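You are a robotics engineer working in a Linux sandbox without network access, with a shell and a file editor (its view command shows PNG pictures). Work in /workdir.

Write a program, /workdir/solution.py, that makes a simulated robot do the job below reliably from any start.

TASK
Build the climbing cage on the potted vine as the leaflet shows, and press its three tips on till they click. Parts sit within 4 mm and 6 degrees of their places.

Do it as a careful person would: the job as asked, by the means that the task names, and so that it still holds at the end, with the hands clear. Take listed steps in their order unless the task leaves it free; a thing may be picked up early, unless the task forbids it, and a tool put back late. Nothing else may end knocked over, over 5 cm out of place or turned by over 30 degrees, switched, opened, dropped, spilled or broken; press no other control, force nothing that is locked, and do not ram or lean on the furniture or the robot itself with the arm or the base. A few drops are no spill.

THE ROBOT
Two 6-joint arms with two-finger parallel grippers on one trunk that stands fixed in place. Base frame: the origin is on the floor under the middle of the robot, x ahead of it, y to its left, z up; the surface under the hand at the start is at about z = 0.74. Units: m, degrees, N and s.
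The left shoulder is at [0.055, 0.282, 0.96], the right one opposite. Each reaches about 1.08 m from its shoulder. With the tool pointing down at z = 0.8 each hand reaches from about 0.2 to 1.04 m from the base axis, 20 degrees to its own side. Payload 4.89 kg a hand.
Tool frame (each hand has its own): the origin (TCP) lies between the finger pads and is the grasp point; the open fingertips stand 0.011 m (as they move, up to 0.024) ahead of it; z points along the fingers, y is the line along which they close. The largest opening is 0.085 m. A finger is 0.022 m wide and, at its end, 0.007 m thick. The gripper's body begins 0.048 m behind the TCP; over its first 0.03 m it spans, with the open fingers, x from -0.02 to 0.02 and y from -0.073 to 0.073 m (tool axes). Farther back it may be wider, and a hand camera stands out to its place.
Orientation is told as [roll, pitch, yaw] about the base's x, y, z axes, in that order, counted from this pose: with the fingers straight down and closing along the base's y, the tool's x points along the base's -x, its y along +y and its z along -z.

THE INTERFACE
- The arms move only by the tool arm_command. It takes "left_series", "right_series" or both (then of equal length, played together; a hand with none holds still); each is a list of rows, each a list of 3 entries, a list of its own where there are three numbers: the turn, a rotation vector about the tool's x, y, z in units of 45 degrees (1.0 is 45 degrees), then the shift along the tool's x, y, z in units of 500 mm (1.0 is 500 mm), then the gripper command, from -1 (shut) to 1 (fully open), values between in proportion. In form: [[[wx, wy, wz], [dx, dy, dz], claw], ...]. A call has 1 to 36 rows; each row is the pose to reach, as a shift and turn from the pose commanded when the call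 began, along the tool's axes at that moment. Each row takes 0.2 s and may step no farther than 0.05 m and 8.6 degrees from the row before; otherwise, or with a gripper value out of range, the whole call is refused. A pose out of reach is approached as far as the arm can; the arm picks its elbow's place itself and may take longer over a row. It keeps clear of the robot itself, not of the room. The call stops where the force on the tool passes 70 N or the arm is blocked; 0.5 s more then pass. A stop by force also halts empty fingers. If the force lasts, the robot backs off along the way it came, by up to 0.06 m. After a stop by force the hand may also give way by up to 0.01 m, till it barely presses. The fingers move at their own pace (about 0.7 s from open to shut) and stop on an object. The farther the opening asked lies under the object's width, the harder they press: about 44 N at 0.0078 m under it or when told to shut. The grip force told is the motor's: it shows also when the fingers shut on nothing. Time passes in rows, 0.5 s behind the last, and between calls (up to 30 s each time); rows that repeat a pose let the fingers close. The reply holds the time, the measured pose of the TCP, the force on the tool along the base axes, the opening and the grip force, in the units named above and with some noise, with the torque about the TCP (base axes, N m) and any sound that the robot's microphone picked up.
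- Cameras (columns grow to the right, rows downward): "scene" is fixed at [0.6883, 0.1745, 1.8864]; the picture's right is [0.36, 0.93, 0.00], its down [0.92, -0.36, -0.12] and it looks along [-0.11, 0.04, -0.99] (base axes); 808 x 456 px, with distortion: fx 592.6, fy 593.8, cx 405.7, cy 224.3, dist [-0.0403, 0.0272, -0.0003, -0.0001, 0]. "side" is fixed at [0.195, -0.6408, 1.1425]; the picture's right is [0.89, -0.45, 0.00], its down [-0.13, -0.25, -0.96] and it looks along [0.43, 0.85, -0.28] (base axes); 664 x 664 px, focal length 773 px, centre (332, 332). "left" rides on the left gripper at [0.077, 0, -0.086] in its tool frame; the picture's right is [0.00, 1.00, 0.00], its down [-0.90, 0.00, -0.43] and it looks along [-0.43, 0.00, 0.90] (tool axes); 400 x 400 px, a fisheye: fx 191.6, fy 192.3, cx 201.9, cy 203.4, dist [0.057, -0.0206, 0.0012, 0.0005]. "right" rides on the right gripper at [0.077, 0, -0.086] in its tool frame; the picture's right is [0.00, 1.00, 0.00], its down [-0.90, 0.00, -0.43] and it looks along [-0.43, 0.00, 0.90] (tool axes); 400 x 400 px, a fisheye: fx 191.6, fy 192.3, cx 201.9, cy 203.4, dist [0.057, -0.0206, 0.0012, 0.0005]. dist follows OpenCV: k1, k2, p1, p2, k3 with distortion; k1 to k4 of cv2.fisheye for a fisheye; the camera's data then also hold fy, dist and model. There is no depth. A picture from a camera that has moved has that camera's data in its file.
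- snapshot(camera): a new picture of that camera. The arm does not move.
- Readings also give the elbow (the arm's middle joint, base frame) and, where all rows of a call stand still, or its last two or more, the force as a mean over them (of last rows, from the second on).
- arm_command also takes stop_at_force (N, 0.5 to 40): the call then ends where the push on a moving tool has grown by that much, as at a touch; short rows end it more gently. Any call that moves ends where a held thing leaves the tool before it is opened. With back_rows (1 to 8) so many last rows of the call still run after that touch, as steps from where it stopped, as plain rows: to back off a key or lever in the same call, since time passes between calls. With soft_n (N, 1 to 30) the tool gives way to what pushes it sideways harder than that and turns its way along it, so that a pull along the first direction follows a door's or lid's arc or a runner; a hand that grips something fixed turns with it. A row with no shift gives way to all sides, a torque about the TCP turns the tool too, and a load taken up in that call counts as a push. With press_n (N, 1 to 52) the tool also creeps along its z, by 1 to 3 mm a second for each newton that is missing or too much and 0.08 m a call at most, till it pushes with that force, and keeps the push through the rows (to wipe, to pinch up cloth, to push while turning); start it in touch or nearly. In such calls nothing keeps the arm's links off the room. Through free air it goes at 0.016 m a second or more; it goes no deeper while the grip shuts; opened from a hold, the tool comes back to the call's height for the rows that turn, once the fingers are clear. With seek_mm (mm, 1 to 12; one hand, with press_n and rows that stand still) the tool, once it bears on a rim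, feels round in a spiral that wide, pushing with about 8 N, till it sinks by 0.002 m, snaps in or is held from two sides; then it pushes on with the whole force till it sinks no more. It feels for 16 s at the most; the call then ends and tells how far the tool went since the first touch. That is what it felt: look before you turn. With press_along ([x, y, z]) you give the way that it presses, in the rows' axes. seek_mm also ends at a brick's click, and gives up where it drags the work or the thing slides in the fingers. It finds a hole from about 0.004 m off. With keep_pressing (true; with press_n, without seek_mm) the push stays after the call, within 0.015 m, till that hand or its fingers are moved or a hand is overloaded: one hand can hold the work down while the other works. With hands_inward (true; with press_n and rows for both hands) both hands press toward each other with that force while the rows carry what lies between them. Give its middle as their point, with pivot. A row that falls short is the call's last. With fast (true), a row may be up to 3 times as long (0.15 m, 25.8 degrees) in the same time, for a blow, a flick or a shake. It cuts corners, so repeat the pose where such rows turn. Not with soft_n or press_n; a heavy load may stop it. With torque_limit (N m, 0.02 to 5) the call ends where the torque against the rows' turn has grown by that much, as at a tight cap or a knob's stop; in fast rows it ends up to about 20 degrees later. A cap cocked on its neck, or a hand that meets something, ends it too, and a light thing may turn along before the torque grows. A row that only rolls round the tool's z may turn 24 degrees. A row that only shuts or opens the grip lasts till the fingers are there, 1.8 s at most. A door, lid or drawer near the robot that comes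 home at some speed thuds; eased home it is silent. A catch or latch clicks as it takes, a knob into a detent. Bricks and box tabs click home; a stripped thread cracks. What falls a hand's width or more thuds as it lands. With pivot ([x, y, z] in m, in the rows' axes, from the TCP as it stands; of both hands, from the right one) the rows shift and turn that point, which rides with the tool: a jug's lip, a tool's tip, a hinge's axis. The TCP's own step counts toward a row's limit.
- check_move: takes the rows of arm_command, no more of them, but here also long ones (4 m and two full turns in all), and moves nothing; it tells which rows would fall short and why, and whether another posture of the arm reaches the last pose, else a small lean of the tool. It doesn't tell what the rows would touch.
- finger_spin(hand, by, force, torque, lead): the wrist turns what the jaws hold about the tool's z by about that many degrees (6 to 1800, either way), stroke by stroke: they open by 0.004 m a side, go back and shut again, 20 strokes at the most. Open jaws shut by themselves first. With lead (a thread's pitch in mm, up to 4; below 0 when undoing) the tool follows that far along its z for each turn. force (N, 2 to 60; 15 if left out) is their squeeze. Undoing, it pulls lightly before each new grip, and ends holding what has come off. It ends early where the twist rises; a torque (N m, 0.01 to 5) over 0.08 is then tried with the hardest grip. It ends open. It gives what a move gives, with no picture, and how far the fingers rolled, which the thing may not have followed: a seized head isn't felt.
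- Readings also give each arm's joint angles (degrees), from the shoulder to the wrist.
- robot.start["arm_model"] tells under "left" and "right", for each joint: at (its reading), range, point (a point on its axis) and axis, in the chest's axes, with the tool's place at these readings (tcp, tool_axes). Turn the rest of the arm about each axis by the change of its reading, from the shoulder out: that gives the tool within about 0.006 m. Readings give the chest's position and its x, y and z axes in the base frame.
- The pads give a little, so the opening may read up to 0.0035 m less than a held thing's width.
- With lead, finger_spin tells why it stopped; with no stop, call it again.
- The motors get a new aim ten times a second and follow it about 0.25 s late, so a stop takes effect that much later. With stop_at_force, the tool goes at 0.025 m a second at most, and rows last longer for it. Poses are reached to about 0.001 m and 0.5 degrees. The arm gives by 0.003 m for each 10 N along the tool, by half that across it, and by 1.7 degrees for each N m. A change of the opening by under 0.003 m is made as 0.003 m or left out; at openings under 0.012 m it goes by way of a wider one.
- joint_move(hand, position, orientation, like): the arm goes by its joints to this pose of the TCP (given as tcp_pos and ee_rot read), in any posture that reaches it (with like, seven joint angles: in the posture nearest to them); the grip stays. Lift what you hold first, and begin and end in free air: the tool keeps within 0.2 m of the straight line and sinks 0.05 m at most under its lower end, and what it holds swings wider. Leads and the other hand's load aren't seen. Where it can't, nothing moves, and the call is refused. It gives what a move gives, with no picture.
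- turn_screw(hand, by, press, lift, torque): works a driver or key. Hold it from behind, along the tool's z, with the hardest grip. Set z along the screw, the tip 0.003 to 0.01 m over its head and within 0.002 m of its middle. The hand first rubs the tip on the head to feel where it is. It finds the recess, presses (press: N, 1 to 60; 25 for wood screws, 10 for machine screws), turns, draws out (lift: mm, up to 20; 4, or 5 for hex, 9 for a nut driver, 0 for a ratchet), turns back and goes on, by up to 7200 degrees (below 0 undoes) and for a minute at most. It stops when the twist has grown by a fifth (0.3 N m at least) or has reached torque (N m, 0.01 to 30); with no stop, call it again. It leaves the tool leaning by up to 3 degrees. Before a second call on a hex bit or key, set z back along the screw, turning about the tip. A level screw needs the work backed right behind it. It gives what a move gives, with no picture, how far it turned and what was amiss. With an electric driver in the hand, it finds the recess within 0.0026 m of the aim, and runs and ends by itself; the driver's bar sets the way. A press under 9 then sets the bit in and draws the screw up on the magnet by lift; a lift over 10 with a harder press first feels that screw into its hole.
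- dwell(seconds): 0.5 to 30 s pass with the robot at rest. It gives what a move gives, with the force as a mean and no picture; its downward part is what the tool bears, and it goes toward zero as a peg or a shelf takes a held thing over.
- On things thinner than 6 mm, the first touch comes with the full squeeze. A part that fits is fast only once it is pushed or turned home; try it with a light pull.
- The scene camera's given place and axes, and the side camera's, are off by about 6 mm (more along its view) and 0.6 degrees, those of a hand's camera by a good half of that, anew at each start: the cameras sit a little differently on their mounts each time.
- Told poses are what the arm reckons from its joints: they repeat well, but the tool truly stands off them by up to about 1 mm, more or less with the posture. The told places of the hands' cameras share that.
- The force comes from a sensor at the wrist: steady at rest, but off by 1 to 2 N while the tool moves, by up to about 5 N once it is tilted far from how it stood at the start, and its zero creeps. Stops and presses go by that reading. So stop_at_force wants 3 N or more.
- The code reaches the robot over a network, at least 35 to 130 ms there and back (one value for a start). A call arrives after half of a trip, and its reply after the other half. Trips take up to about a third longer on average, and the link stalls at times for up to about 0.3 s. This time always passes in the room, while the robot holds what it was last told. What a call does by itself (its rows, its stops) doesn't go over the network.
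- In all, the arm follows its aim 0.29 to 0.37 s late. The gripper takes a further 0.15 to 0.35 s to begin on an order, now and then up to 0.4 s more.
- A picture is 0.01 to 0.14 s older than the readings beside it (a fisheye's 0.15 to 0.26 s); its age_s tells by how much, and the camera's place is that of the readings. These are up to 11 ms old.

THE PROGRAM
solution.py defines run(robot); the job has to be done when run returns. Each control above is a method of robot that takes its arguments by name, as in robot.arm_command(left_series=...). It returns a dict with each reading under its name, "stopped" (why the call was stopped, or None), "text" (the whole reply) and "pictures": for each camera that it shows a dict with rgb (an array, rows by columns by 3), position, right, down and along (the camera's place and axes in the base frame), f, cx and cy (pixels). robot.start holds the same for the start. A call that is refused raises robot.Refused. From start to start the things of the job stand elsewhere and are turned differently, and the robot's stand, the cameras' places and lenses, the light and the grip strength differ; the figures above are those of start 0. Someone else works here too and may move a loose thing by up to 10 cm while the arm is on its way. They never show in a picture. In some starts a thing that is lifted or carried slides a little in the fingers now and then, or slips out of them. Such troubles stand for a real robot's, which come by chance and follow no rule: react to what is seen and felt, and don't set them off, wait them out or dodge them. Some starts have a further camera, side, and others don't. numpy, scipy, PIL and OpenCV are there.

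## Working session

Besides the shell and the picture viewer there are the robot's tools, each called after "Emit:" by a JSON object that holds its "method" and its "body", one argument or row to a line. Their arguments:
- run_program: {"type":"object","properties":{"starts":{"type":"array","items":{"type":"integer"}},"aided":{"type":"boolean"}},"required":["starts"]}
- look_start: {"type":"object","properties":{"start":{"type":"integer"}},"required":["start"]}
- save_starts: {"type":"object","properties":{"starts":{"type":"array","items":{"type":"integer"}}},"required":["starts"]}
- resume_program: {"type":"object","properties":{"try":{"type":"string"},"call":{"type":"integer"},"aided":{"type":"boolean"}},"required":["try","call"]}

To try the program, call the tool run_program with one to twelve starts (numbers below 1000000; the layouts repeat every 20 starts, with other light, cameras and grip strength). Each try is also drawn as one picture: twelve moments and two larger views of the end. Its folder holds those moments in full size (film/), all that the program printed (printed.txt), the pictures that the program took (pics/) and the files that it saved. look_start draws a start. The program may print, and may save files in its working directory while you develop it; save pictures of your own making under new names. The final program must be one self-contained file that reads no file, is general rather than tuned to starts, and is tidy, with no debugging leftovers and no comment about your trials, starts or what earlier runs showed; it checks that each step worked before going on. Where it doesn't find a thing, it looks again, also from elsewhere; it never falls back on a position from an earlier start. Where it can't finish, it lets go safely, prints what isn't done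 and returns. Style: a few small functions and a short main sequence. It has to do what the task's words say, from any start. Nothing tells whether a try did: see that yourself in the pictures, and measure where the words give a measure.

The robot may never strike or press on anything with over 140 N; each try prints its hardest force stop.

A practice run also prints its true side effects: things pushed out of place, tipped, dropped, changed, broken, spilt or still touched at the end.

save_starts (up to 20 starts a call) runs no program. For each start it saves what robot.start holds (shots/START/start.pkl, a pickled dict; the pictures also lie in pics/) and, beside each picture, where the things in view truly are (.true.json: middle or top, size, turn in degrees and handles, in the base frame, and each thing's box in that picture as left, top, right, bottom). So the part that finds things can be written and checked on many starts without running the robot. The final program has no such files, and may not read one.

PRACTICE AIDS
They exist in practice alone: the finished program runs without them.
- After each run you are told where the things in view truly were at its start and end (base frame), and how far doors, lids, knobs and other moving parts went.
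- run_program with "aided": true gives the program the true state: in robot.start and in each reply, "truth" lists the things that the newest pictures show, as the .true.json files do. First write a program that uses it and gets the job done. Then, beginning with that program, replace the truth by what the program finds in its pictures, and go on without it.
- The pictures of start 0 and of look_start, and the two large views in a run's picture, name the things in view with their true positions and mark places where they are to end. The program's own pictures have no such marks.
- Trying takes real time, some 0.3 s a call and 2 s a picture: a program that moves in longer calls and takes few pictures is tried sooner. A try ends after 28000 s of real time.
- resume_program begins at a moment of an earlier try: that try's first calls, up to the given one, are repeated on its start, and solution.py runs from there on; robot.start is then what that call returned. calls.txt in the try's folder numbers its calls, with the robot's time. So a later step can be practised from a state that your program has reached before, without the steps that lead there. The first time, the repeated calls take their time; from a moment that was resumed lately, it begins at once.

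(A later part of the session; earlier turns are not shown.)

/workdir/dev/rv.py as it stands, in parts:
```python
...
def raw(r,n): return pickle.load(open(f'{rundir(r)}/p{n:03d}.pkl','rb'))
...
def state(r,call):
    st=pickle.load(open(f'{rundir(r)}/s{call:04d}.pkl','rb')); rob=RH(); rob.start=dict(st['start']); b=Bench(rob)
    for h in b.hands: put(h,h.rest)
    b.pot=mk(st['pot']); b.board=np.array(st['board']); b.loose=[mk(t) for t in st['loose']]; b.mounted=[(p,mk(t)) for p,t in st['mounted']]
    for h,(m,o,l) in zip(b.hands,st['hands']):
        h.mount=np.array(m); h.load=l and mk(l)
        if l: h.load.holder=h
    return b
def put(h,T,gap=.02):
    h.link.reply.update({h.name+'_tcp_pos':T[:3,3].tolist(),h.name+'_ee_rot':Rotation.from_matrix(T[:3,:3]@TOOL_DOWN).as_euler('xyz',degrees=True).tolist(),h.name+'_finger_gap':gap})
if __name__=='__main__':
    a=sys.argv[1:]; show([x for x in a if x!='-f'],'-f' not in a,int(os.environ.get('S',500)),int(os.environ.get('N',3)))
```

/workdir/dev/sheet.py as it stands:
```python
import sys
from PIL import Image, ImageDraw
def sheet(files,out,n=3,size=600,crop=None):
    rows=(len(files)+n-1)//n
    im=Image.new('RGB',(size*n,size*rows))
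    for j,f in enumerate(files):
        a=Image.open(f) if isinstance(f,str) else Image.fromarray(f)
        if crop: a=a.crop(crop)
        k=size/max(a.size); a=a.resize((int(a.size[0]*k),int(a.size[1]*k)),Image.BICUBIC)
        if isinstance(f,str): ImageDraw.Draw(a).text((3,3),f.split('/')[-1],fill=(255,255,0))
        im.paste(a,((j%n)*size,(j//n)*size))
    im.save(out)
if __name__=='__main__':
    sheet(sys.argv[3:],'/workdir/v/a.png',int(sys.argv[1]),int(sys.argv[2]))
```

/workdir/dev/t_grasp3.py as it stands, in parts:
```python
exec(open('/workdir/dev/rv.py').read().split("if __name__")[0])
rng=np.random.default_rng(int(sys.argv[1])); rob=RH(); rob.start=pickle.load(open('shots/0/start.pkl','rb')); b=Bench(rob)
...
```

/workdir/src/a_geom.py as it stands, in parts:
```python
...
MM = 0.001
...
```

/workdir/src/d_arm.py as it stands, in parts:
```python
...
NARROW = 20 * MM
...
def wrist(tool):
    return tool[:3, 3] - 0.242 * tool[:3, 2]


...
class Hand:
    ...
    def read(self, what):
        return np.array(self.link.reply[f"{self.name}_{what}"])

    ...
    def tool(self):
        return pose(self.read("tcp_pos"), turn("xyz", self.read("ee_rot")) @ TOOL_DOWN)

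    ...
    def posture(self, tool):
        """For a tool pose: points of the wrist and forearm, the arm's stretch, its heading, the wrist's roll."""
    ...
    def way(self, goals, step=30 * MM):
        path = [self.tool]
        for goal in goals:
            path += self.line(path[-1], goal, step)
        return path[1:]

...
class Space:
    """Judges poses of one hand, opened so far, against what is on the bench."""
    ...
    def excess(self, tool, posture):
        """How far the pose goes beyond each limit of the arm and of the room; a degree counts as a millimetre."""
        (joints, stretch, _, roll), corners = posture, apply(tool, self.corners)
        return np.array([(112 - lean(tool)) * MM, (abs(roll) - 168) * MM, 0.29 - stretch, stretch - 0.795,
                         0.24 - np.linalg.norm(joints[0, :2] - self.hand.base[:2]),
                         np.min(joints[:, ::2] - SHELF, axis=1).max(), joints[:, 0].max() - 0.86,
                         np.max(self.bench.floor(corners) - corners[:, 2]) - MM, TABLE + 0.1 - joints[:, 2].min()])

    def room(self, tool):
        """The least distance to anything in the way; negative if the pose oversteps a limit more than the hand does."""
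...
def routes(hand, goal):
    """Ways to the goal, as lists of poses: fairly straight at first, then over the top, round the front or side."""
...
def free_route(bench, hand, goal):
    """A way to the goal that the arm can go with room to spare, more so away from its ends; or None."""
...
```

Emit:
{"method": "run_program", "body": {
  "starts": [60,62,63,64,65,66,67,71,74,75,77,78],
  "aided": true
}}

```text
start 60: the program ran to its end; ended at 878 s after 553 calls; force stops 0; side effects: none; picture: runs/018_start60/film.png
truly, at the start (base frame, m): potted vine middle [0.599, 0.157, 0.825], turned 26.0 degrees; long stake middle [0.648, -0.008, 0.813], turned -90.0 degrees; long stake middle [0.648, -0.07, 0.813], turned -90.0 degrees; long stake middle [0.648, -0.132, 0.813], turned -90.0 degrees; cage hoop middle [0.597, 0.622, 0.755], turned 136.0 degrees; short stake middle [0.59, -0.008, 0.795], turned -90.0 degrees; short stake middle [0.59, -0.07, 0.795], turned -90.0 degrees; short stake middle [0.59, -0.132, 0.795], turned -90.0 degrees; cage hoop middle [0.538, 0.393, 0.755], turned 108.0 degrees; stake tip middle [0.521, -0.039, 0.759], turned -158.0 degrees; stake tip middle [0.494, -0.087, 0.753], turned -96.0 degrees; stake tip middle [0.672, -0.18, 0.75], turned -155.0 degrees; stake board middle [0.59, -0.07, 0.753], turned -90.0 degrees; tea towel middle [0.806, -0.232, 0.763], its own corners [[0.816, -0.094, 0.741], [0.737, -0.239, 0.741], [0.878, -0.34, 0.741], [0.884, -0.2, 0.752]], 23% lying open; hoop board middle [0.579, 0.468, 0.744], turned -90.0 degrees; cage leaflet middle [0.83, 0.454, 0.873], turned -91.0 degrees
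truly, at the end (base frame, m): potted vine middle [0.599, 0.157, 0.825], turned 26.0 degrees; long stake middle [0.569, 0.112, 0.894], turned -38.0 degrees; long stake middle [0.575, 0.207, 0.894], turned -20.0 degrees; long stake middle [0.654, 0.153, 0.894], turned -96.0 degrees; cage hoop middle [0.597, 0.161, 1.013], turned 116.0 degrees; short stake middle [0.569, 0.112, 0.988], turned -44.0 degrees; short stake middle [0.575, 0.207, 0.988], turned -15.0 degrees; short stake middle [0.654, 0.153, 0.988], turned -49.0 degrees; cage hoop middle [0.597, 0.16, 0.936], turned 116.0 degrees; stake tip middle [0.569, 0.112, 1.033], turned 151.0 degrees; stake tip middle [0.575, 0.207, 1.033], turned 162.0 degrees; stake tip middle [0.654, 0.153, 1.033], turned 114.0 degrees; hoop board middle [0.579, 0.468, 0.744], turned -90.0 degrees
The cage is built and its tips are pressed on.
troubles [] heard ['snap', 'snap', 'snap'] mounted 11 cpu 73

start 62: the program ran to its end; ended at 842 s after 556 calls; force stops 0; side effects: none; picture: runs/018_start62/film.png
truly, at the start (base frame, m): potted vine middle [0.587, 0.21, 0.825], turned 89.0 degrees; long stake middle [0.7, 0.055, 0.813], turned -92.0 degrees; long stake middle [0.698, -0.007, 0.813], turned -92.0 degrees; long stake middle [0.697, -0.069, 0.813], turned -92.0 degrees; cage hoop middle [0.669, 0.622, 0.755], turned -161.0 degrees; short stake middle [0.642, 0.056, 0.795], turned -92.0 degrees; short stake middle [0.64, -0.006, 0.795], turned -92.0 degrees; short stake middle [0.639, -0.068, 0.795], turned -92.0 degrees; cage hoop middle [0.644, 0.407, 0.755], turned -144.0 degrees; stake tip middle [0.538, -0.014, 0.75], turned 111.0 degrees; stake tip middle [0.578, -0.086,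 0.759], turned 43.0 degrees; stake tip middle [0.602, 0.079, 0.759], turned -87.0 degrees; cage leaflet middle [0.888, 0.48, 0.873], turned -97.0 degrees; hoop board middle [0.635, 0.511, 0.744], turned -92.0 degrees; stake board middle [0.64, -0.006, 0.753], turned -92.0 degrees; tea towel middle [0.856, -0.182, 0.763], its own corners [[0.866, -0.044, 0.741], [0.787, -0.189, 0.741], [0.928, -0.29, 0.741], [0.934, -0.15, 0.752]], 23% lying open
truly, at the end (base frame, m): potted vine middle [0.587, 0.21, 0.825], turned 89.0 degrees; long stake middle [0.532, 0.21, 0.894], turned -17.0 degrees; long stake middle [0.615, 0.162, 0.894], turned 0.0 degrees; long stake middle [0.616, 0.257, 0.894], turned -122.0 degrees; cage hoop middle [0.583, 0.21, 1.013], turned -180.0 degrees; short stake middle [0.531, 0.21, 0.988], turned -43.0 degrees; short stake middle [0.615, 0.162, 0.988], turned -56.0 degrees; short stake middle [0.615, 0.257, 0.988], turned -41.0 degrees; cage hoop middle [0.584, 0.209, 0.936], turned 179.0 degrees; stake tip middle [0.615, 0.162, 1.033], turned -153.0 degrees; stake tip middle [0.615, 0.257, 1.033], turned -177.0 degrees; stake tip middle [0.532, 0.21, 1.033], turned -178.0 degrees; hoop board middle [0.635, 0.511, 0.744], turned -92.0 degrees
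The cage is built and its tips are pressed on.
troubles [] heard ['snap', 'snap', 'snap'] mounted 11 cpu 74

start 63: the program ran to its end; ended at 1204 s after 805 calls; force stops 0; side effects: none; picture: runs/018_start63/film.png
truly, at the start (base frame, m): potted vine middle [0.616, 0.251, 0.825], turned -40.0 degrees; long stake middle [0.748, 0.092, 0.813], turned -90.0 degrees; long stake middle [0.748, 0.03, 0.813], turned -90.0 degrees; long stake middle [0.748, -0.032, 0.813], turned -90.0 degrees; cage hoop middle [0.67, 0.652, 0.755], turned 114.0 degrees; short stake middle [0.69, 0.092, 0.795], turned -90.0 degrees; short stake middle [0.69, 0.03, 0.795], turned -90.0 degrees; short stake middle [0.69, -0.032, 0.795], turned -90.0 degrees; cage hoop middle [0.66, 0.462, 0.755], turned -55.0 degrees; stake tip middle [0.718, -0.086, 0.75], turned 86.0 degrees; stake tip middle [0.785, 0.001, 0.753], turned 96.0 degrees; stake tip middle [0.651, -0.034, 0.759], turned -105.0 degrees; stake board middle [0.69, 0.03, 0.753], turned -90.0 degrees
truly, at the end (base frame, m): potted vine middle [0.616, 0.251, 0.825], turned -40.0 degrees; long stake middle [0.562, 0.26, 0.894], turned 4.0 degrees; long stake middle [0.634, 0.199, 0.894], turned -10.0 degrees; long stake middle [0.651, 0.293, 0.894], turned -52.0 degrees; cage hoop middle [0.618, 0.253, 1.013], turned 50.0 degrees; short stake middle [0.562, 0.26, 0.988], turned -17.0 degrees; short stake middle [0.634, 0.199, 0.988], turned -60.0 degrees; short stake middle [0.651, 0.292, 0.988], turned -47.0 degrees; cage hoop middle [0.618, 0.247, 0.936], turned -70.0 degrees; stake tip middle [0.651, 0.292, 1.033], turned -124.0 degrees; stake tip middle [0.634, 0.199, 1.033], turned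 -170.0 degrees; stake tip middle [0.562, 0.26, 1.033], turned 179.0 degrees; hoop board middle [0.659, 0.577, 0.744], turned -82.0 degrees
Setback: the hoop slipped out.
Setback: the tip is not where it was.
Setback: the right hand did not get there: stopped in row 17 (right hand): the held thing left the tool; the commanded pose is now the measured one.
The cage is built and its tips are pressed on.
troubles ['#239', '#239', '#530', '#704'] heard ['snap', 'snap', 'snap'] mounted 11 cpu 138

start 64: the program ran to its end; ended at 1065 s after 685 calls; force stops 0; side effects: none; picture: runs/018_start64/film.png
truly, at the start (base frame, m): potted vine middle [0.482, 0.174, 0.825], turned 146.0 degrees; long stake middle [0.648, -0.008, 0.813], turned -90.0 degrees; long stake middle [0.648, -0.07, 0.813], turned -90.0 degrees; long stake middle [0.648, -0.132, 0.813], turned -90.0 degrees; cage hoop middle [0.572, 0.599, 0.755], turned -3.0 degrees; short stake middle [0.59, -0.008, 0.795], turned -90.0 degrees; short stake middle [0.59, -0.07, 0.795], turned -90.0 degrees; short stake middle [0.59, -0.132, 0.795], turned -90.0 degrees; cage hoop middle [0.563, 0.443, 0.755], turned -3.0 degrees; stake tip middle [0.619, 0.039, 0.752], turned -171.0 degrees; stake tip middle [0.526, -0.035, 0.759], turned -170.0 degrees; stake tip middle [0.693, 0.023, 0.75], turned 10.0 degrees; stake board middle [0.59, -0.07, 0.753], turned -90.0 degrees; tea towel middle [0.806, -0.232, 0.763], its own corners [[0.816, -0.094, 0.741], [0.737, -0.239, 0.741], [0.878, -0.34, 0.741], [0.884, -0.2, 0.752]], 23% lying open; name plate middle [0.775, 0.39, 1.41], turned -90.0 degrees; bored cork middle [0.825, 0.309, 1.4], turned -90.0 degrees
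truly, at the end (base frame, m): potted vine middle [0.482, 0.174, 0.825], turned 146.0 degrees; long stake middle [0.452, 0.128, 0.894], turned -34.0 degrees; long stake middle [0.458, 0.223, 0.894], turned -6.0 degrees; long stake middle [0.537, 0.171, 0.894], turned -93.0 degrees; cage hoop middle [0.481, 0.171, 1.013], turned -124.0 degrees; short stake middle [0.452, 0.128, 0.988], turned -46.0 degrees; short stake middle [0.458, 0.222, 0.988], turned -16.0 degrees; short stake middle [0.537, 0.171, 0.988], turned -55.0 degrees; cage hoop middle [0.481, 0.172, 0.936], turned -123.0 degrees; stake tip middle [0.452, 0.128, 1.033], turned 152.0 degrees; stake tip middle [0.537, 0.171, 1.033], turned 151.0 degrees; stake tip middle [0.458, 0.222, 1.033], turned 97.0 degrees; hoop board middle [0.569, 0.521, 0.744], turned -93.0 degrees
Setback: the fingers missed the hoop.
The cage is built and its tips are pressed on.
troubles ['#226'] heard ['snap', 'snap', 'snap'] mounted 11 cpu 97

start 65: the program ran to its end; ended at 884 s after 580 calls; force stops 0; side effects: none; picture: runs/018_start65/film.png
truly, at the start (base frame, m): potted vine middle [0.603, 0.175, 0.825], turned -89.0 degrees; long stake middle [0.648, 0.042, 0.813], turned -90.0 degrees; long stake middle [0.648, -0.02, 0.813], turned -90.0 degrees; long stake middle [0.648, -0.082, 0.813], turned -90.0 degrees; cage hoop middle [0.59, 0.593, 0.755], turned 9.0 degrees; short stake middle [0.59, 0.042, 0.795], turned -90.0 degrees; short stake middle [0.59, -0.02, 0.795], turned -90.0 degrees; short stake middle [0.59, -0.082, 0.795], turned -90.0 degrees; cage hoop middle [0.576, 0.395, 0.755], turned -100.0 degrees; stake tip middle [0.703, -0.015, 0.75], turned -92.0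 degrees; stake tip middle [0.478, -0.064, 0.75], turned 44.0 degrees; stake tip middle [0.557, -0.064, 0.759], turned 172.0 degrees; hoop board middle [0.604, 0.516, 0.744], turned -81.0 degrees; cage leaflet middle [0.846, 0.528, 0.873], turned -90.0 degrees; stake board middle [0.59, -0.02, 0.753], turned -90.0 degrees; name plate middle [0.775, 0.44, 1.41], turned -90.0 degrees
truly, at the end (base frame, m): potted vine middle [0.603, 0.175, 0.825], turned -89.0 degrees; long stake middle [0.577, 0.127, 0.894], turned -32.0 degrees; long stake middle [0.575, 0.221, 0.894], turned -11.0 degrees; long stake middle [0.658, 0.176, 0.894], turned -76.0 degrees; cage hoop middle [0.607, 0.175, 1.013], turned 1.0 degrees; short stake middle [0.577, 0.127, 0.988], turned -42.0 degrees; short stake middle [0.575, 0.221, 0.988], turned -41.0 degrees; short stake middle [0.658, 0.176, 0.988], turned -52.0 degrees; cage hoop middle [0.602, 0.171, 0.936], turned -119.0 degrees; stake tip middle [0.577, 0.127, 1.033], turned 148.0 degrees; stake tip middle [0.575, 0.221, 1.033], turned -143.0 degrees; stake tip middle [0.658, 0.176, 1.033], turned 151.0 degrees; hoop board middle [0.604, 0.516, 0.744], turned -81.0 degrees
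The cage is built and its tips are pressed on.
troubles [] heard ['snap', 'snap', 'snap'] mounted 11 cpu 77

start 66: the program ran to its end; ended at 765 s after 471 calls; force stops 0; side effects: none; picture: runs/018_start66/film.png
truly, at the start (base frame, m): potted vine middle [0.481, 0.075, 0.825], turned 88.0 degrees; long stake middle [0.648, -0.058, 0.813], turned -90.0 degrees; long stake middle [0.648, -0.12, 0.813], turned -90.0 degrees; long stake middle [0.648, -0.182, 0.813], turned -90.0 degrees; cage hoop middle [0.536, 0.566, 0.753], turned -27.0 degrees; short stake middle [0.59, -0.058, 0.795], turned -90.0 degrees; short stake middle [0.59, -0.12, 0.795], turned -90.0 degrees; short stake middle [0.59, -0.182, 0.795], turned -90.0 degrees; cage hoop middle [0.605, 0.322, 0.755], turned 20.0 degrees; stake tip middle [0.532, -0.058, 0.763], turned -90.0 degrees; stake tip middle [0.712, -0.214, 0.75], turned 167.0 degrees; stake tip middle [0.556, -0.17, 0.759], turned 13.0 degrees; tea towel middle [0.806, -0.282, 0.763], its own corners [[0.816, -0.143, 0.741], [0.737, -0.289, 0.741], [0.878, -0.389, 0.741], [0.884, -0.25, 0.752]], 23% lying open; hoop board middle [0.58, 0.415, 0.744], turned -90.0 degrees; stake board middle [0.59, -0.12, 0.753], turned -90.0 degrees; cage leaflet middle [0.835, 0.419, 0.873], turned -92.0 degrees
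truly, at the end (base frame, m): potted vine middle [0.481, 0.075, 0.825], turned 88.0 degrees; long stake middle [0.426, 0.077, 0.894], turned -17.0 degrees; long stake middle [0.507, 0.027, 0.894], turned -14.0 degrees; long stake middle [0.511, 0.122, 0.894], turned -62.0 degrees; cage hoop middle [0.483, 0.071, 1.013], turned -62.0 degrees; short stake middle [0.426, 0.077, 0.988], turned -43.0 degrees; short stake middle [0.507, 0.027, 0.988], turned -58.0 degrees; short stake middle [0.511, 0.122, 0.988], turned -35.0 degrees; cage hoop middle [0.483, 0.078, 0.936], turned 57.0 degrees; stake tip middle [0.511, 0.121, 1.033], turned 36.0 degrees; stake tip middle [0.556, -0.17, 0.759], turned 13.0 degrees; stake board middle [0.59, -0.12, 0.753], turned -90.0 degrees; yellow t-shirt middle [0.808, 0.025, 0.772], its own corners (two of the hem, then the upper outer ends) [[0.729, 0.02, 0.741], [0.801, 0.029, 0.741], [0.857, -0.074, 0.741], [0.753, 0.101, 0.741]], the middle of its top edge [0.892, 0.002, 0.745], 20% lying open; rack rail middle [0.805, 0.025, 1.386], turned -90.0 degrees
Setback: there is no free way for the left hand.
Setback: there is no free way for the left hand.
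Setback: there is no free way for the left hand.
Setback: there is no free way for the left hand.
Setback: there is no free way for the left hand.
Not mounted: tip, tip.
troubles ['#471', '#471', '#471', '#471', '#471'] heard ['snap'] mounted 9 cpu 70

start 67: the program ran to its end; ended at 958 s after 606 calls; force stops 0; side effects: none; picture: runs/018_start67/film.png
truly, at the start (base frame, m): potted vine middle [0.54, 0.203, 0.825], turned 11.0 degrees; long stake middle [0.71, -0.002, 0.813], turned -87.0 degrees; long stake middle [0.713, -0.064, 0.813], turned -87.0 degrees; long stake middle [0.715, -0.126, 0.813], turned -87.0 degrees; cage hoop middle [0.625, 0.6, 0.755], turned 138.0 degrees; short stake middle [0.652, -0.005, 0.795], turned -87.0 degrees; short stake middle [0.655, -0.067, 0.795], turned -87.0 degrees; short stake middle [0.658, -0.129, 0.795], turned -87.0 degrees; cage hoop middle [0.644, 0.406, 0.755], turned 4.0 degrees; stake tip middle [0.701, 0.054, 0.75], turned -81.0 degrees; stake tip middle [0.554, 0.024, 0.75], turned 177.0 degrees; stake tip middle [0.575, -0.046, 0.759], turned 121.0 degrees; hoop board middle [0.644, 0.474, 0.744], turned -92.0 degrees; cage leaflet middle [0.881, 0.426, 0.873], turned -90.0 degrees; stake board middle [0.655, -0.067, 0.753], turned -87.0 degrees; name plate middle [0.825, 0.39, 1.41], turned -90.0 degrees
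truly, at the end (base frame, m): potted vine middle [0.584, 0.24, 0.825], turned 10.0 degrees; long stake middle [0.542, 0.204, 0.894], turned -48.0 degrees; long stake middle [0.636, 0.221, 0.894], turned -60.0 degrees; long stake middle [0.574, 0.294, 0.894], turned -21.0 degrees; cage hoop middle [0.584, 0.243, 1.013], turned 100.0 degrees; short stake middle [0.542, 0.204, 0.988], turned -33.0 degrees; short stake middle [0.635, 0.221, 0.988], turned -57.0 degrees; short stake middle [0.574, 0.293, 0.988], turned -28.0 degrees; cage hoop middle [0.587, 0.238, 0.936], turned -19.0 degrees; stake tip middle [0.542, 0.204, 1.033], turned -93.0 degrees; stake tip middle [0.635, 0.221, 1.033], turned 149.0 degrees; stake tip middle [0.574, 0.293, 1.033], turned 151.0 degrees; hoop board middle [0.644, 0.474, 0.744], turned -92.0 degrees
The cage is built and its tips are pressed on.
troubles ['#123'] heard ['snap', 'snap', 'snap'] mounted 11 cpu 79

start 71: the program ran to its end; ended at 919 s after 580 calls; force stops 0; side effects: none; picture: runs/018_start71/film.png
truly, at the start (base frame, m): potted vine middle [0.506, 0.232, 0.825], turned -55.0 degrees; long stake middle [0.648, 0.042, 0.813], turned -90.0 degrees; long stake middle [0.648, -0.02, 0.813], turned -90.0 degrees; long stake middle [0.648, -0.082, 0.813], turned -90.0 degrees; cage hoop middle [0.609, 0.634, 0.755], turned 0.0 degrees; short stake middle [0.59, 0.042, 0.795], turned -90.0 degrees; short stake middle [0.59, -0.02, 0.795], turned -90.0 degrees; short stake middle [0.59, -0.082, 0.795], turned -90.0 degrees; cage hoop middle [0.531, 0.452, 0.755], turned -82.0 degrees; stake tip middle [0.558, 0.029, 0.759], turned 80.0 degrees; stake tip middle [0.531, 0.09, 0.75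], turned 84.0 degrees; stake tip middle [0.607, -0.128, 0.752], turned -12.0 degrees; tea towel middle [0.806, -0.182, 0.763], its own corners [[0.816, -0.044, 0.741], [0.737, -0.189, 0.741], [0.878, -0.29, 0.741], [0.884, -0.15, 0.752]], 23% lying open; stake board middle [0.59, -0.02, 0.753], turned -90.0 degrees; hoop board middle [0.578, 0.527, 0.744], turned -89.0 degrees; name plate middle [0.775, 0.44, 1.41], turned -90.0 degrees
truly, at the end (base frame, m): potted vine middle [0.506, 0.232, 0.825], turned -55.0 degrees; long stake middle [0.511, 0.177, 0.894], turned 7.0 degrees; long stake middle [0.456, 0.255, 0.894], turned -10.0 degrees; long stake middle [0.551, 0.264, 0.894], turned -67.0 degrees; cage hoop middle [0.506, 0.228, 1.013], turned -84.0 degrees; short stake middle [0.511, 0.177, 0.988], turned -56.0 degrees; short stake middle [0.456, 0.254, 0.988], turned -18.0 degrees; short stake middle [0.551, 0.264, 0.988], turned -47.0 degrees; cage hoop middle [0.507, 0.228, 0.936], turned -85.0 degrees; stake tip middle [0.456, 0.254, 1.033], turned 178.0 degrees; stake tip middle [0.511, 0.178, 1.033], turned 145.0 degrees; stake tip middle [0.551, 0.263, 1.033], turned 164.0 degrees; hoop board middle [0.578, 0.527, 0.744], turned -89.0 degrees
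The cage is built and its tips are pressed on.
troubles [] heard ['snap', 'snap', 'snap'] mounted 11 cpu 75

start 74: the program ran to its end; ended at 851 s after 549 calls; force stops 0; side effects: none; picture: runs/018_start74/film.png
truly, at the start (base frame, m): potted vine middle [0.644, 0.123, 0.825], turned -114.0 degrees; long stake middle [0.748, -0.058, 0.813], turned -90.0 degrees; long stake middle [0.748, -0.12, 0.813], turned -90.0 degrees; long stake middle [0.748, -0.182, 0.813], turned -90.0 degrees; cage hoop middle [0.664, 0.543, 0.755], turned -130.0 degrees; short stake middle [0.69, -0.058, 0.795], turned -90.0 degrees; short stake middle [0.69, -0.12, 0.795], turned -90.0 degrees; short stake middle [0.69, -0.182, 0.795], turned -90.0 degrees; cage hoop middle [0.677, 0.35, 0.755], turned 1.0 degrees; stake tip middle [0.62, -0.193, 0.759], turned 15.0 degrees; stake tip middle [0.585, -0.069, 0.75], turned 36.0 degrees; stake tip middle [0.692, -0.246, 0.75], turned -122.0 degrees; stake board middle [0.69, -0.12, 0.753], turned -90.0 degrees; hoop board middle [0.677, 0.428, 0.744], turned -89.0 degrees; tea towel middle [0.906, -0.282, 0.763], its own corners [[0.916, -0.144, 0.741], [0.837, -0.289, 0.741], [0.978, -0.39, 0.741], [0.984, -0.25, 0.752]], 23% lying open
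truly, at the end (base frame, m): potted vine middle [0.644, 0.123, 0.825], turned -114.0 degrees; long stake middle [0.599, 0.091, 0.894], turned -38.0 degrees; long stake middle [0.694, 0.101, 0.894], turned -71.0 degrees; long stake middle [0.638, 0.178, 0.894], turned -22.0 degrees; cage hoop middle [0.64, 0.121, 1.013], turned -144.0 degrees; short stake middle [0.598, 0.091, 0.988], turned -30.0 degrees; short stake middle [0.694, 0.101, 0.988], turned -47.0 degrees; short stake middle [0.638, 0.177, 0.988], turned -15.0 degrees; cage hoop middle [0.644, 0.127, 0.936], turned 96.0 degrees; stake tip middle [0.694, 0.101, 1.033], turned 131.0 degrees; stake tip middle [0.598, 0.091, 1.033], turned 44.0 degrees; stake tip middle [0.638, 0.177, 1.033], turned -49.0 degrees; hoop board middle [0.677, 0.428, 0.744], turned -89.0 degrees
The cage is built and its tips are pressed on.
troubles [] heard ['snap', 'snap', 'snap'] mounted 11 cpu 73

start 75: the program ran to its end; ended at 828 s after 532 calls; force stops 0; side effects: none; picture: runs/018_start75/film.png
truly, at the start (base frame, m): potted vine middle [0.482, 0.077, 0.825], turned -3.0 degrees; long stake middle [0.66, -0.12, 0.813], turned -94.0 degrees; long stake middle [0.655, -0.181, 0.813], turned -94.0 degrees; long stake middle [0.651, -0.243, 0.813], turned -94.0 degrees; cage hoop middle [0.536, 0.52, 0.753], turned 120.0 degrees; short stake middle [0.602, -0.115, 0.795], turned -94.0 degrees; short stake middle [0.598, -0.177, 0.795], turned -94.0 degrees; short stake middle [0.593, -0.239, 0.795], turned -94.0 degrees; cage hoop middle [0.522, 0.303, 0.755], turned -68.0 degrees; stake tip middle [0.544, -0.111, 0.763], turned -94.0 degrees; stake tip middle [0.535, -0.197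, 0.759], turned -174.0 degrees; stake tip middle [0.516, -0.237, 0.759], turned -20.0 degrees; stake board middle [0.598, -0.177, 0.753], turned -94.0 degrees; yellow t-shirt middle [0.808, -0.026, 0.772], its own corners (two of the hem, then the upper outer ends) [[0.729, -0.03, 0.741], [0.801, -0.022, 0.741], [0.857, -0.124, 0.741], [0.753, 0.051, 0.741]], the middle of its top edge [0.892, -0.048, 0.745], 20% lying open; cage leaflet middle [0.837, 0.31, 0.873], turned -91.0 degrees; hoop board middle [0.582, 0.368, 0.744], turned -92.0 degrees
truly, at the end (base frame, m): potted vine middle [0.429, 0.135, 0.825], turned -8.0 degrees; long stake middle [0.378, 0.115, 0.894], turned -77.0 degrees; long stake middle [0.473, 0.102, 0.894], turned -29.0 degrees; long stake middle [0.437, 0.19, 0.894], turned -28.0 degrees; cage hoop middle [0.43, 0.139, 1.013], turned 82.0 degrees; short stake middle [0.378, 0.115, 0.988], turned -21.0 degrees; short stake middle [0.472, 0.102, 0.988], turned -53.0 degrees; short stake middle [0.437, 0.189, 0.988], turned -38.0 degrees; cage hoop middle [0.432, 0.133, 0.936], turned -38.0 degrees; stake tip middle [0.378, 0.115, 1.033], turned -12.0 degrees; stake tip middle [0.472, 0.102, 1.033], turned 148.0 degrees; stake tip middle [0.437, 0.189, 1.033], turned -178.0 degrees; hoop board middle [0.582, 0.368, 0.744], turned -92.0 degrees; stake board middle [0.598, -0.177, 0.753], turned -94.0 degrees
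The cage is built and its tips are pressed on.
troubles [] heard ['snap', 'snap', 'snap'] mounted 11 cpu 73

start 77: the program ran to its end; ended at 924 s after 606 calls; force stops 0; side effects: none; picture: runs/018_start77/film.png
truly, at the start (base frame, m): potted vine middle [0.574, 0.131, 0.825], turned 5.0 degrees; long stake middle [0.69, 0.001, 0.813], turned -86.0 degrees; long stake middle [0.695, -0.061, 0.813], turned -86.0 degrees; long stake middle [0.699, -0.122, 0.813], turned -86.0 degrees; cage hoop middle [0.65, 0.624, 0.755], turned 71.0 degrees; short stake middle [0.632, -0.003, 0.795], turned -86.0 degrees; short stake middle [0.637, -0.065, 0.795], turned -86.0 degrees; short stake middle [0.641, -0.127, 0.795], turned -86.0 degrees; cage hoop middle [0.656, 0.393, 0.755], turned -176.0 degrees; stake tip middle [0.598, 0.001, 0.759], turned 57.0 degrees; stake tip middle [0.572, -0.048, 0.759], turned 172.0 degrees; stake tip middle [0.544, -0.087, 0.756], turned 92.0 degrees; cage leaflet middle [0.89, 0.447, 0.873], turned -95.0 degrees; yellow t-shirt middle [0.858, 0.074, 0.772], its own corners (two of the hem, then the upper outer ends) [[0.779, 0.07, 0.741], [0.851, 0.078, 0.741], [0.907, -0.024, 0.741], [0.803, 0.151, 0.741]], the middle of its top edge [0.942, 0.052, 0.745], 20% lying open; stake board middle [0.637, -0.065, 0.753], turned -86.0 degrees; hoop board middle [0.624, 0.505, 0.744], turned -91.0 degrees
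truly, at the end (base frame, m): potted vine middle [0.574, 0.131, 0.825], turned 5.0 degrees; long stake middle [0.528, 0.099, 0.894], turned -53.0 degrees; long stake middle [0.623, 0.107, 0.894], turned -65.0 degrees; long stake middle [0.569, 0.186, 0.894], turned -23.0 degrees; cage hoop middle [0.577, 0.129, 1.013], turned -25.0 degrees; short stake middle [0.528, 0.099, 0.988], turned -42.0 degrees; short stake middle [0.623, 0.107, 0.988], turned -54.0 degrees; short stake middle [0.569, 0.185, 0.988], turned -29.0 degrees; cage hoop middle [0.573, 0.134, 0.936], turned 95.0 degrees; stake tip middle [0.528, 0.099, 1.033], turned 179.0 degrees; stake tip middle [0.623, 0.107, 1.033], turned 149.0 degrees; stake tip middle [0.569, 0.185, 1.033], turned 134.0 degrees; hoop board middle [0.624, 0.505, 0.744], turned -91.0 degrees
The cage is built and its tips are pressed on.
troubles ['#183'] heard ['snap', 'snap', 'snap'] mounted 11 cpu 76

start 78: the program ran to its end; ended at 876 s after 560 calls; force stops 0; side effects: none; picture: runs/018_start78/film.png
truly, at the start (base frame, m): potted vine middle [0.607, 0.136, 0.825], turned 91.0 degrees; long stake middle [0.648, -0.058, 0.813], turned -90.0 degrees; long stake middle [0.648, -0.12, 0.813], turned -90.0 degrees; long stake middle [0.648, -0.182, 0.813], turned -90.0 degrees; cage hoop middle [0.614, 0.518, 0.755], turned -170.0 degrees; short stake middle [0.59, -0.058, 0.795], turned -90.0 degrees; short stake middle [0.59, -0.12, 0.795], turned -90.0 degrees; short stake middle [0.59, -0.182, 0.795], turned -90.0 degrees; cage hoop middle [0.538, 0.361, 0.755], turned 71.0 degrees; stake tip middle [0.444, -0.152, 0.75], turned 178.0 degrees; stake tip middle [0.536, -0.083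, 0.759], turned -96.0 degrees; stake tip middle [0.521, -0.239, 0.75], turned 116.0 degrees; stake board middle [0.59, -0.12, 0.753], turned -90.0 degrees; tea towel middle [0.806, -0.282, 0.763], its own corners [[0.816, -0.144, 0.741], [0.737, -0.289, 0.741], [0.878, -0.39, 0.741], [0.884, -0.25, 0.752]], 23% lying open; hoop board middle [0.58, 0.415, 0.744], turned -90.0 degrees; name plate middle [0.775, 0.34, 1.41], turned -90.0 degrees
truly, at the end (base frame, m): potted vine middle [0.607, 0.136, 0.825], turned 91.0 degrees; long stake middle [0.552, 0.136, 0.894], turned -85.0 degrees; long stake middle [0.635, 0.089, 0.894], turned -13.0 degrees; long stake middle [0.633, 0.185, 0.894], turned -55.0 degrees; cage hoop middle [0.603, 0.138, 1.013], turned -179.0 degrees; short stake middle [0.552, 0.136, 0.988], turned -31.0 degrees; short stake middle [0.635, 0.09, 0.988], turned -58.0 degrees; short stake middle [0.632, 0.185, 0.988], turned -45.0 degrees; cage hoop middle [0.609, 0.14, 0.936], turned 61.0 degrees; stake tip middle [0.635, 0.09, 1.033], turned -155.0 degrees; stake tip middle [0.552, 0.136, 1.033], turned 163.0 degrees; stake tip middle [0.632, 0.185, 1.033], turned -173.0 degrees; hoop board middle [0.58, 0.415, 0.744], turned -90.0 degrees; stake board middle [0.589, -0.118, 0.753], turned -90.0 degrees
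The cage is built and its tips are pressed on.
troubles [] heard ['snap', 'snap', 'snap'] mounted 11 cpu 73
```

```bash
cd /workdir; tail -42 runs/018_start66/log.txt | cut -c1-210 | head -32; for s in 63 64 67 77; do echo "=== $s"; grep -B6 'TROUBLE' runs/018_start$s/log.txt | cut -c1-230; done; ls runs/018_start66/s*.pkl | tail -3
```

```text
  t705.0 #432 r n1  at [ 396.9 -113.   766.3] err [-0.1  0.   0. ] F[ 0.4  0.  -0.7] gap 30.4 j6 25 
  t707.3 #433 r n7  at [ 397.1 -113.   816. ] err [-0.2 -0.2 -0.3] F[ 0.1  0.  -0.7] gap 30.4 j6 25 
== inspect #433 right tip [ 386.8 -113.   750.2] lean 90.2/-0 m0.97/344
  t709.6 #435 r n7  at [ 412.6 -116.1  846.7] err [0.3 0.  0.2] F[-1.1 -0.1 -0.8] gap 19.6 j6 46 
  t714.2 #439 r n11  at [460.  -85.4 822.4] err [0.3 0.2 0.2] F[ 0.5 -0.3 -0.3] gap 19.6 j6 0 
 find#56 tip [97, 98]  [ 386.8 -112.6  752.9] lean 94.4/-0 m1.00/185
== take #441 right tip [ 386.8 -112.6  752.9] lean 94.4/-0 m1.00/344
  t719.9 #443 r n9  at [ 444.2 -113.2  806.6] err [ 0.2 -0.2 -0.5] F[2.1 0.6 0.1] gap 31.7 j6 14 
 fit#57 [99] tip [ 387.6 -112.8  752.7] lean 94.5/-0 m1.00/86 moved [ 0.8 -0.2 -0.3] 0.2deg
  t722.6 #446 r n3  at [ 425.3 -113.   784.1] err [ 0.3 -0.1  0.1] F[2.3 0.3 0.9] gap 31.7 j6 14 
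  t725.3 #447 r n9 {'stop_at_force': 6} at [ 412.1 -113.1  768.2] err [-0.2 -0.3 -0.3] F[2.  0.6 0.1] gap 31.7 j6 14 
  t726.7 #448 r n1  at [ 412.1 -113.1  768.1] err [ 0.   0.  -0.1] F[2.1 0.5 0.6] gap 20.9 j6 14 
== mount #448 right
  t728.9 #449 r n7  at [ 412.3 -113.2  793.3] err [ 0.2 -0.1  0.2] F[ 2.2  0.8 -0.2] gap 20.9 j6 14 
  t730.4 #450 r n3  at [ 412.1 -113.2  818.7] err [-0.2  0.   0.4] F[ 2.2  0.6 -0.4] gap 20.9 j6 14 
== try_on #450 right
  t738.7 #453 r n31  at [ 511.4  104.2 1086.7] err [-0.4 -0.1 -0.5] F[ 1.3  0.6 -1.8] gap 20.9 j6 -55 
  t739.7 #454 r n1 {'stop_at_force': 5} at [ 512.5  104.4 1086.6] err [ 0.7  0.1 -0.6] F[ 1.   1.  -1.4] gap 20.9 j6 -55 
  t743.9 #456 l n14  at [ 425.3  144.4 1142.5] err [-0.7  0.1  0.2] F[ 1.3  2.6 -4. ] gap 18.4 j6 5 
 fit#58 [100, 101] [481.7  75.  740.2] 0.50/20 0.90/54 0.69/24 0.95/59 0.88/391 0.94/189 0.83/116 0.84/219 0.83/670 | tip* [ 7.7  0.3 30. ] lean 130.5/180 m1.00/81 moved [-2.2  0.   2.1] 5.5deg
  t748.0 #460 r n4  at [ 511.7  104.6 1067.7] err [0.1 0.4 0.5] F[ 1.   1.2 -0.9] gap 20.9 j6 -56 
 fit#59 [102, 103] [481.7  74.8 740.1] 0.60/39 0.84/52 0.69/24 0.86/96 0.86/422 0.96/183 0.79/151 0.84/203 0.82/711 | tip* [ 7.6  0.3 30. ] lean 130.6/180 m0.99/83 moved [-0.1 -0.   0. ] 0.1deg
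  t751.5 #464 r n3  at [ 512.   104.  1062.6] err [ 0.3 -0.1 -0.5] F[ 1.3  0.9 -1.5] gap 20.9 j6 -56 
  t754.7 #465 r n18 {'stop_at_force': 5} at [ 511.7  103.8 1053. ] err [-0.  -0.3 10.9] F[1.2 0.7 0.2] gap 20.9 j6 -57 |stopped in row 12 (right hand): the force on the tool changed by as much as was asked; the
== press_home #465 right
  ** heard snap call 466
  t759.6 #466 r n35 {'stop_at_force': 20} at [ 511.8  103.6 1044.2] err [ 0.1 -0.2 26.2] F[1.2 0.8 0.1] gap 20.9 j6 -57 |stopped in row 21 (right hand): the force on the tool changed by as much as was asked; th
== let_go #466 right
  t761.0 #467 r n1  at [ 511.8  102.8 1043.4] err [ 0.  -0.8 -0.8] F[ 1.6  0.5 -1.3] gap 30.8 j6 -56 
  t763.2 #468 r n7  at [ 511.2   64.8 1076.4] err [-0.7 -0.1  0.4] F[ 0.8  0.7 -1.4] gap 30.8 j6 -61 
 fit#60 [104, 105] [481.4  75.1 740. ] 0.40/21 0.77/50 0.47/42 0.84/91 0.85/432 0.91/83 0.86/172 0.76/130 0.85/659 | tip [ 511.3  121.5 1019.2] lean 0.6/-91 m1.00/137 moved [-0.1 -0.3  0.1] 0.2deg
== fetch #471 tip
=== 63
  t342.2 #230 l n7  at [626.8 511.3 800.5] err [-0.2  0.1 -0.1] F[-0.3 -0.2 -1.3] gap 8.7 j6 12 
  t343.5 #231 l n3  at [626.9 511.3 825.1] err [ 0.1  0.  -0.4] F[-0.3 -0.1 -1. ] gap 8.4 j6 12 
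== try_on #231 left
  t348.5 #233 l n21  at [ 596.4  304.9 1013.3] err [-0.5  1.   1. ] F[-0.7  0.6 -0.3] gap 8.0 j6 17 
  t349.0 #234 l n1 {'stop_at_force': 5} at [ 596.4  304.9 1013.4] err [-0.5  1.   1.1] F[-0.2  0.1 -0.3] gap 0.0 j6 17 |stopped in row 1 (left hand): the held thing left the tool; the commanded pose is now the measured one
  t354.0 #236 r n20  at [ 591.9  167.2 1064.6] err [-0.4  0.9 -0.6] F[ 0.4 -3.   1.2] gap 20.1 j6 -31 
!! TROUBLE try_on the hoop slipped out
!! TROUBLE mount the hoop slipped out
--
  t772.2 #520 r n28  at [724.2 -90.8 845.7] err [ 0.4 -0.5  0.2] F[ 0.3 -0.7  0.3] gap 20.5 j6 42 
  t777.7 #524 r n17  at [719.4 -75.5 845.2] err [ 0.   0.1 -0.3] F[ 0.6 -2.   0.4] gap 20.5 j6 -42 
 find#72 tip [117, 118]  [703.3 -85.2 750.4] lean 87.9/-5 m0.99/162
== take #526 right tip [703.3 -85.2 750.4] lean 87.9/-5 m0.99/141
  t784.6 #528 r n8  at [714.3 -86.3 816.4] err [-0.5 -0.1 -0.4] F[ 0.6 -0.2  0. ] gap 40.3 j6 -68 
 fit#73 [119] tip [703.3 -85.2 750.4] lean 87.9/-5 m0.00/0 moved [0. 0. 0.] 0.0deg
!! TROUBLE take the tip is not where it was
--
  t1051.3 #699 r n8 {'stop_at_force': 6} at [782.4  -5.2 775.5] err [-0.4 -0.4  0.4] F[ 0.6 -0.6  1.3] gap 31.9 j6 17 
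  t1052.6 #700 r n1  at [782.4  -5.2 775.4] err [ 0.   0.  -0.1] F[ 1.5 -1.1  0.1] gap 20.1 j6 17 
  t1054.8 #701 r n7  at [782.7  -5.2 800.6] err [0.3 0.  0.2] F[ 1.5 -0.8  0. ] gap 20.1 j6 17 
  t1056.1 #702 r n3  at [782.7  -5.3 825.3] err [ 0.  -0.1 -0.3] F[ 1.3 -1.2 -0.2] gap 20.1 j6 17 
== lay_down #702 right
  t1060.2 #704 r n26  at [534.9 -15.1 819.5] err [151.7   5.1  23.7] F[ 0.6 -1.1  0.2] gap 0.0 j6 30 |stopped in row 17 (right hand): the held thing left the tool; the commanded pose is now the measured one
!! TROUBLE lay_down the right hand did not get there: stopped in row 17 (right hand): the held thing left the tool; the commanded pose is now the measured one
=== 64
  t341.7 #220 l n17  at [590. 490. 824.] err [ 0.3  0.4 -1. ] F[-0.2 -0.2  0.3] gap 19.5 j6 -55 
 fit#30 [50] hoop [559.1 443.5 749.6] lean 0.3/-43 m0.90/397 moved [-0.   0.1  0.3] 0.4deg
  t344.4 #223 l n3  at [589.1 489.9 795.1] err [-0.4  0.4  0.1] F[ 0.  -0.1  0.2] gap 19.5 j6 -56 
  t347.1 #224 l n9 {'stop_at_force': 6} at [589.6 489.2 778.6] err [ 0.1 -0.2  3.6] F[-0.1 -0.5  0.7] gap 19.5 j6 -56 |stopped in row 9 (left hand): the force on the tool changed by as much as was asked; the commanded pose now lie
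  t348.4 #225 l n1  at [589.6 489.2 778.6] err [0. 0. 0.] F[0.3 0.  0.1] gap 0.0 j6 -56 
  t349.7 #226 l n1  at [589.7 489.1 778.6] err [ 0.1 -0.1  0. ] F[ 0.2 -0.2 -0.2] gap 20.0 j6 -55 
!! TROUBLE take the fingers missed the hoop
=== 67
  t168.3 #117 r n41  at [ 529.1  253.6 1004.3] err [ 0.4  0.1 -1.1] F[1.3 1.  0.1] gap 15.6 j6 -59 
  t170.4 #118 r n7 {'stop_at_force': 5} at [528.9 252.8 971.8] err [ 0.2 -0.7  0.4] F[0.8 0.3 1.4] gap 15.6 j6 -59 
  t174.0 #120 l n12  at [ 471.7  313.5 1056.9] err [-0.3  0.3 -0.2] F[ 0.4 -1.2  0.1] gap 20.4 j6 -62 
 fit#18 [25, 26] [537.1 204.8 740.4] 0.05/17 | long stake* [38.4  0.7 77. ] lean 150.0/-180 m0.89/187 moved [ 0.5 -0.2  0.9] 0.2deg
 fit#19 [25, 26] [541.7 209.3 740.4] 0.03/10 | long stake* [39.6  0.9 76.4] lean 148.3/-180 m0.90/188 moved [-17.   -0.   16.9] 18.1deg
 fit#20 [25, 26] [538.6 205.7 740.4] 0.04/12 | long stake* [37.3  0.6 79. ] lean 152.1/-180 m0.90/190 moved [22.6 -0.3 -6.4] 18.1deg
!! TROUBLE try_on the long stake and the cage can't be made out
=== 77
 fit#25 [40, 41] [573.7 131.5 740.5] 0.73/201 0.74/252 | long stake* [37.8 -0.3 87. ] lean 153.9/-180 m0.79/150 moved [-0.3 -0.   2.4] 0.7deg
  t252.9 #177 r n1  at [620.6 105.2 960.6] err [ 0.2 -0.   0.3] F[ 0.9 -0.5  0.4] gap 15.6 j6 -18 
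 fit#26 [42, 43] [573.7 131.5 740.6] 0.66/179 0.71/238 | long stake* [37.1 -0.3 88.7] lean 154.8/-180 m0.78/153 moved [-0.7 -0.   1.7] 0.9deg
  t255.8 #181 r n2  at [620.5 105.5 957.7] err [0.1 0.3 0.1] F[ 1.1 -0.6  0.8] gap 15.6 j6 -18 
  t259.4 #182 r n28 {'stop_at_force': 5} at [620.6 105.6 945. ] err [ 0.2  0.4 20.4] F[ 0.9 -0.4  1.9] gap 15.6 j6 -18 |stopped in row 15 (right hand): the force on the tool changed by as much as was asked; the commanded pose now 
  t261.1 #183 r n5  at [620.3 104.5 961.4] err [-0.1 -0.7 -0.2] F[ 0.8 -0.3  0.5] gap 15.6 j6 -18 
!! TROUBLE try_on the long stake won't go on
runs/018_start66/s0441.pkl
runs/018_start66/s0448.pkl
runs/018_start66/s0471.pkl
```

View /workdir/runs/018_start66/film.png

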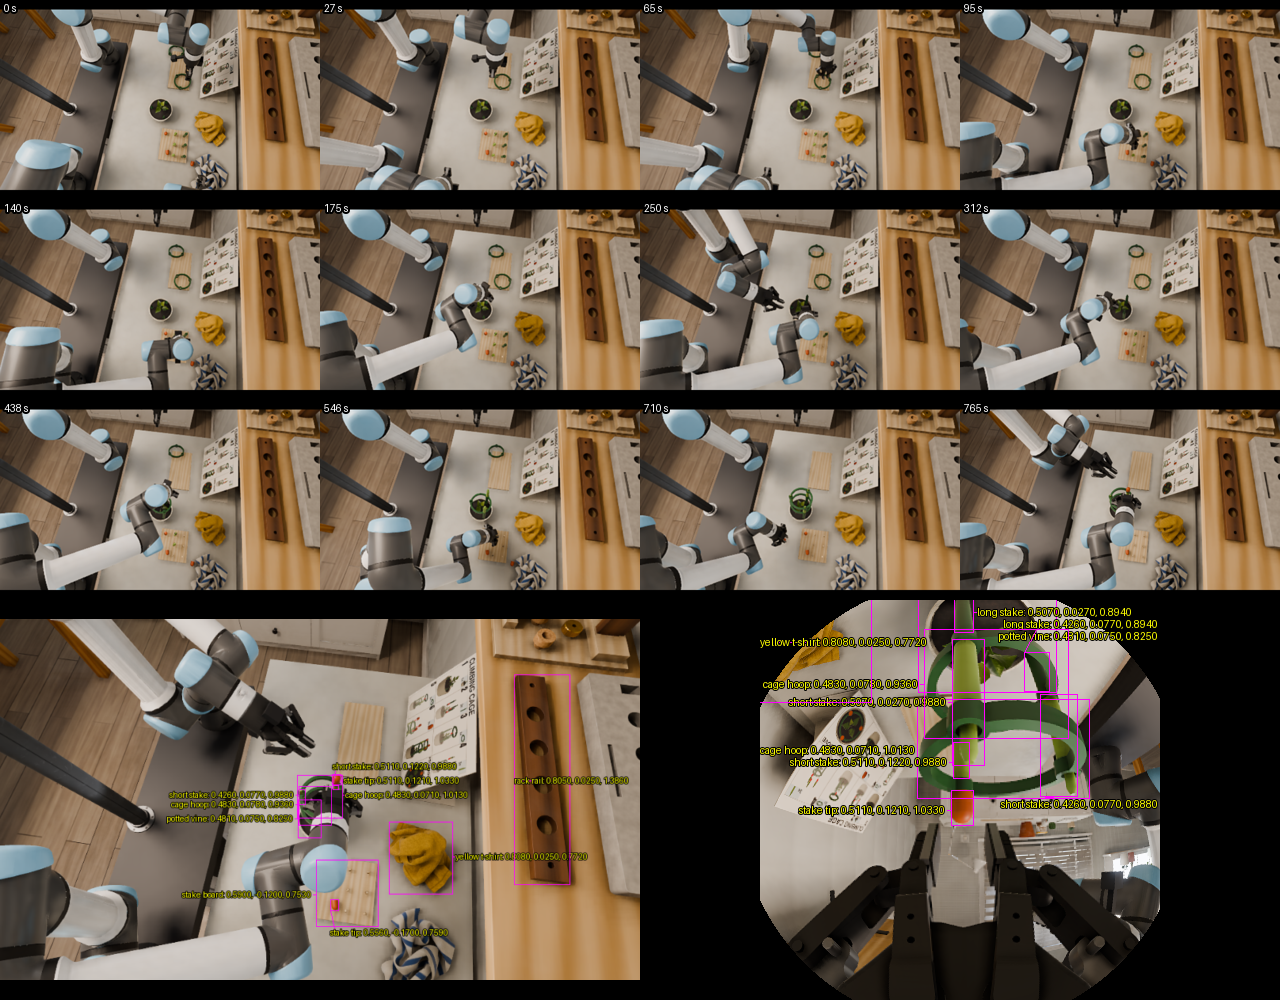

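```bash
cd /workdir; cat > dev/t_stuck.py <<'E'
exec(open('/workdir/dev/rv.py').read().split("if __name__")[0])
r='018_66'; b=state(r,471); d=raw(r,105)
for h in b.hands: put(h,d['hands'][h.name][0],d['hands'][h.name][1]); h.reaches=lambda *a:True
h=b.hands[0]; sp=Space(b,h,NARROW)
print('base',h.base,'tool',h.tool[:3,3],h.tool[:3,2],'posture',h.posture(h.tool)[1:],'wrist',wrist(h.tool)); print(sp.excess(h.tool,h.posture(h.tool))*1e3,sp.room(h.tool))
print('rest',sp.excess(h.rest,h.posture(h.rest))*1e3)
for k,route in enumerate(routes(h,h.rest)):
    w=h.way(route,15*MM); ex=np.array([sp.excess(t,h.posture(t)) for t in w]); print(k,ex.max(0)*1e3,min(sp.room(t) for t in w))
print(free_route(b,h,h.rest) is not None)
E
python3 dev/t_stuck.py
```

```text
base [0.06 0.42 0.96] tool [0.43 0.14 1.14] [ 0.82 -0.22 -0.53] posture (np.float64(0.2956719654155832), np.float64(-24.349867855636287), np.float64(4.828012030359649)) wrist [0.23 0.2  1.27]
[ -10.   -163.17   -5.67 -499.33  -38.34 -406.48 -626.48 -359.75 -346.16] 0.06636908052358663
rest [ -68.   -130.78 -136.32 -368.68 -111.71 -240.   -460.   -316.82 -482.  ]
0 [ -12.26 -130.78   -6.11 -368.68    0.1  -240.   -460.   -316.82 -356.14] -1.0
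1 [ -12.32 -130.78   -3.74 -368.68    0.07 -240.   -460.   -316.82 -353.9 ] -1.0
2 [ -10.   -130.78   -3.74 -368.68    0.07 -240.   -460.   -316.82 -346.16] -1.0
3 [ -10.   -130.78   -5.42 -334.23    0.07 -240.   -460.   -316.82 -346.16] -1.0
4 [ -10.   -130.78  -12.46 -298.94    0.07 -240.   -460.   -316.82 -354.96] -1.0
5 [ -10.   -121.42   20.8  -368.68   61.81 -240.   -460.   -316.82 -346.27] -1.0
6 [ -10.   -121.42   19.17 -365.55   61.81 -240.   -460.   -316.82 -346.27] -1.0
7 [ -10.   -121.42    4.23 -327.89   61.81 -240.   -460.   -316.82 -349.79] -1.0
8 [ -10.    -78.11   32.01 -368.68  131.31 -240.   -460.   -316.82 -274.61] -1.0
9 [ -10.    -78.11   30.61 -368.68  131.31 -240.   -460.   -316.82 -285.91] -1.0
10 [ -10.    -78.11   16.16 -348.67  131.31 -240.   -460.   -316.82 -307.33] -1.0
11 [ -10.   -114.96   45.77 -339.49   48.8  -240.   -460.   -316.82 -345.84] -1.0
12 [ -10.   -114.96   45.77 -307.1    48.8  -240.   -460.   -316.82 -345.84] -1.0
13 [ -10.   -114.96   29.22 -273.65   48.8  -240.   -460.   -316.82 -347.94] -1.0
14 [ -10.    -49.37   62.31 -368.68  159.88 -240.   -460.   -316.82 -235.55] -1.0
15 [ -10.    -49.37   62.31 -357.34  159.88 -240.   -460.   -316.82 -235.55] -1.0
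16 [ -10.    -49.37   49.16 -320.34  159.88 -240.   -460.   -316.82 -251.04] -1.0
False
```

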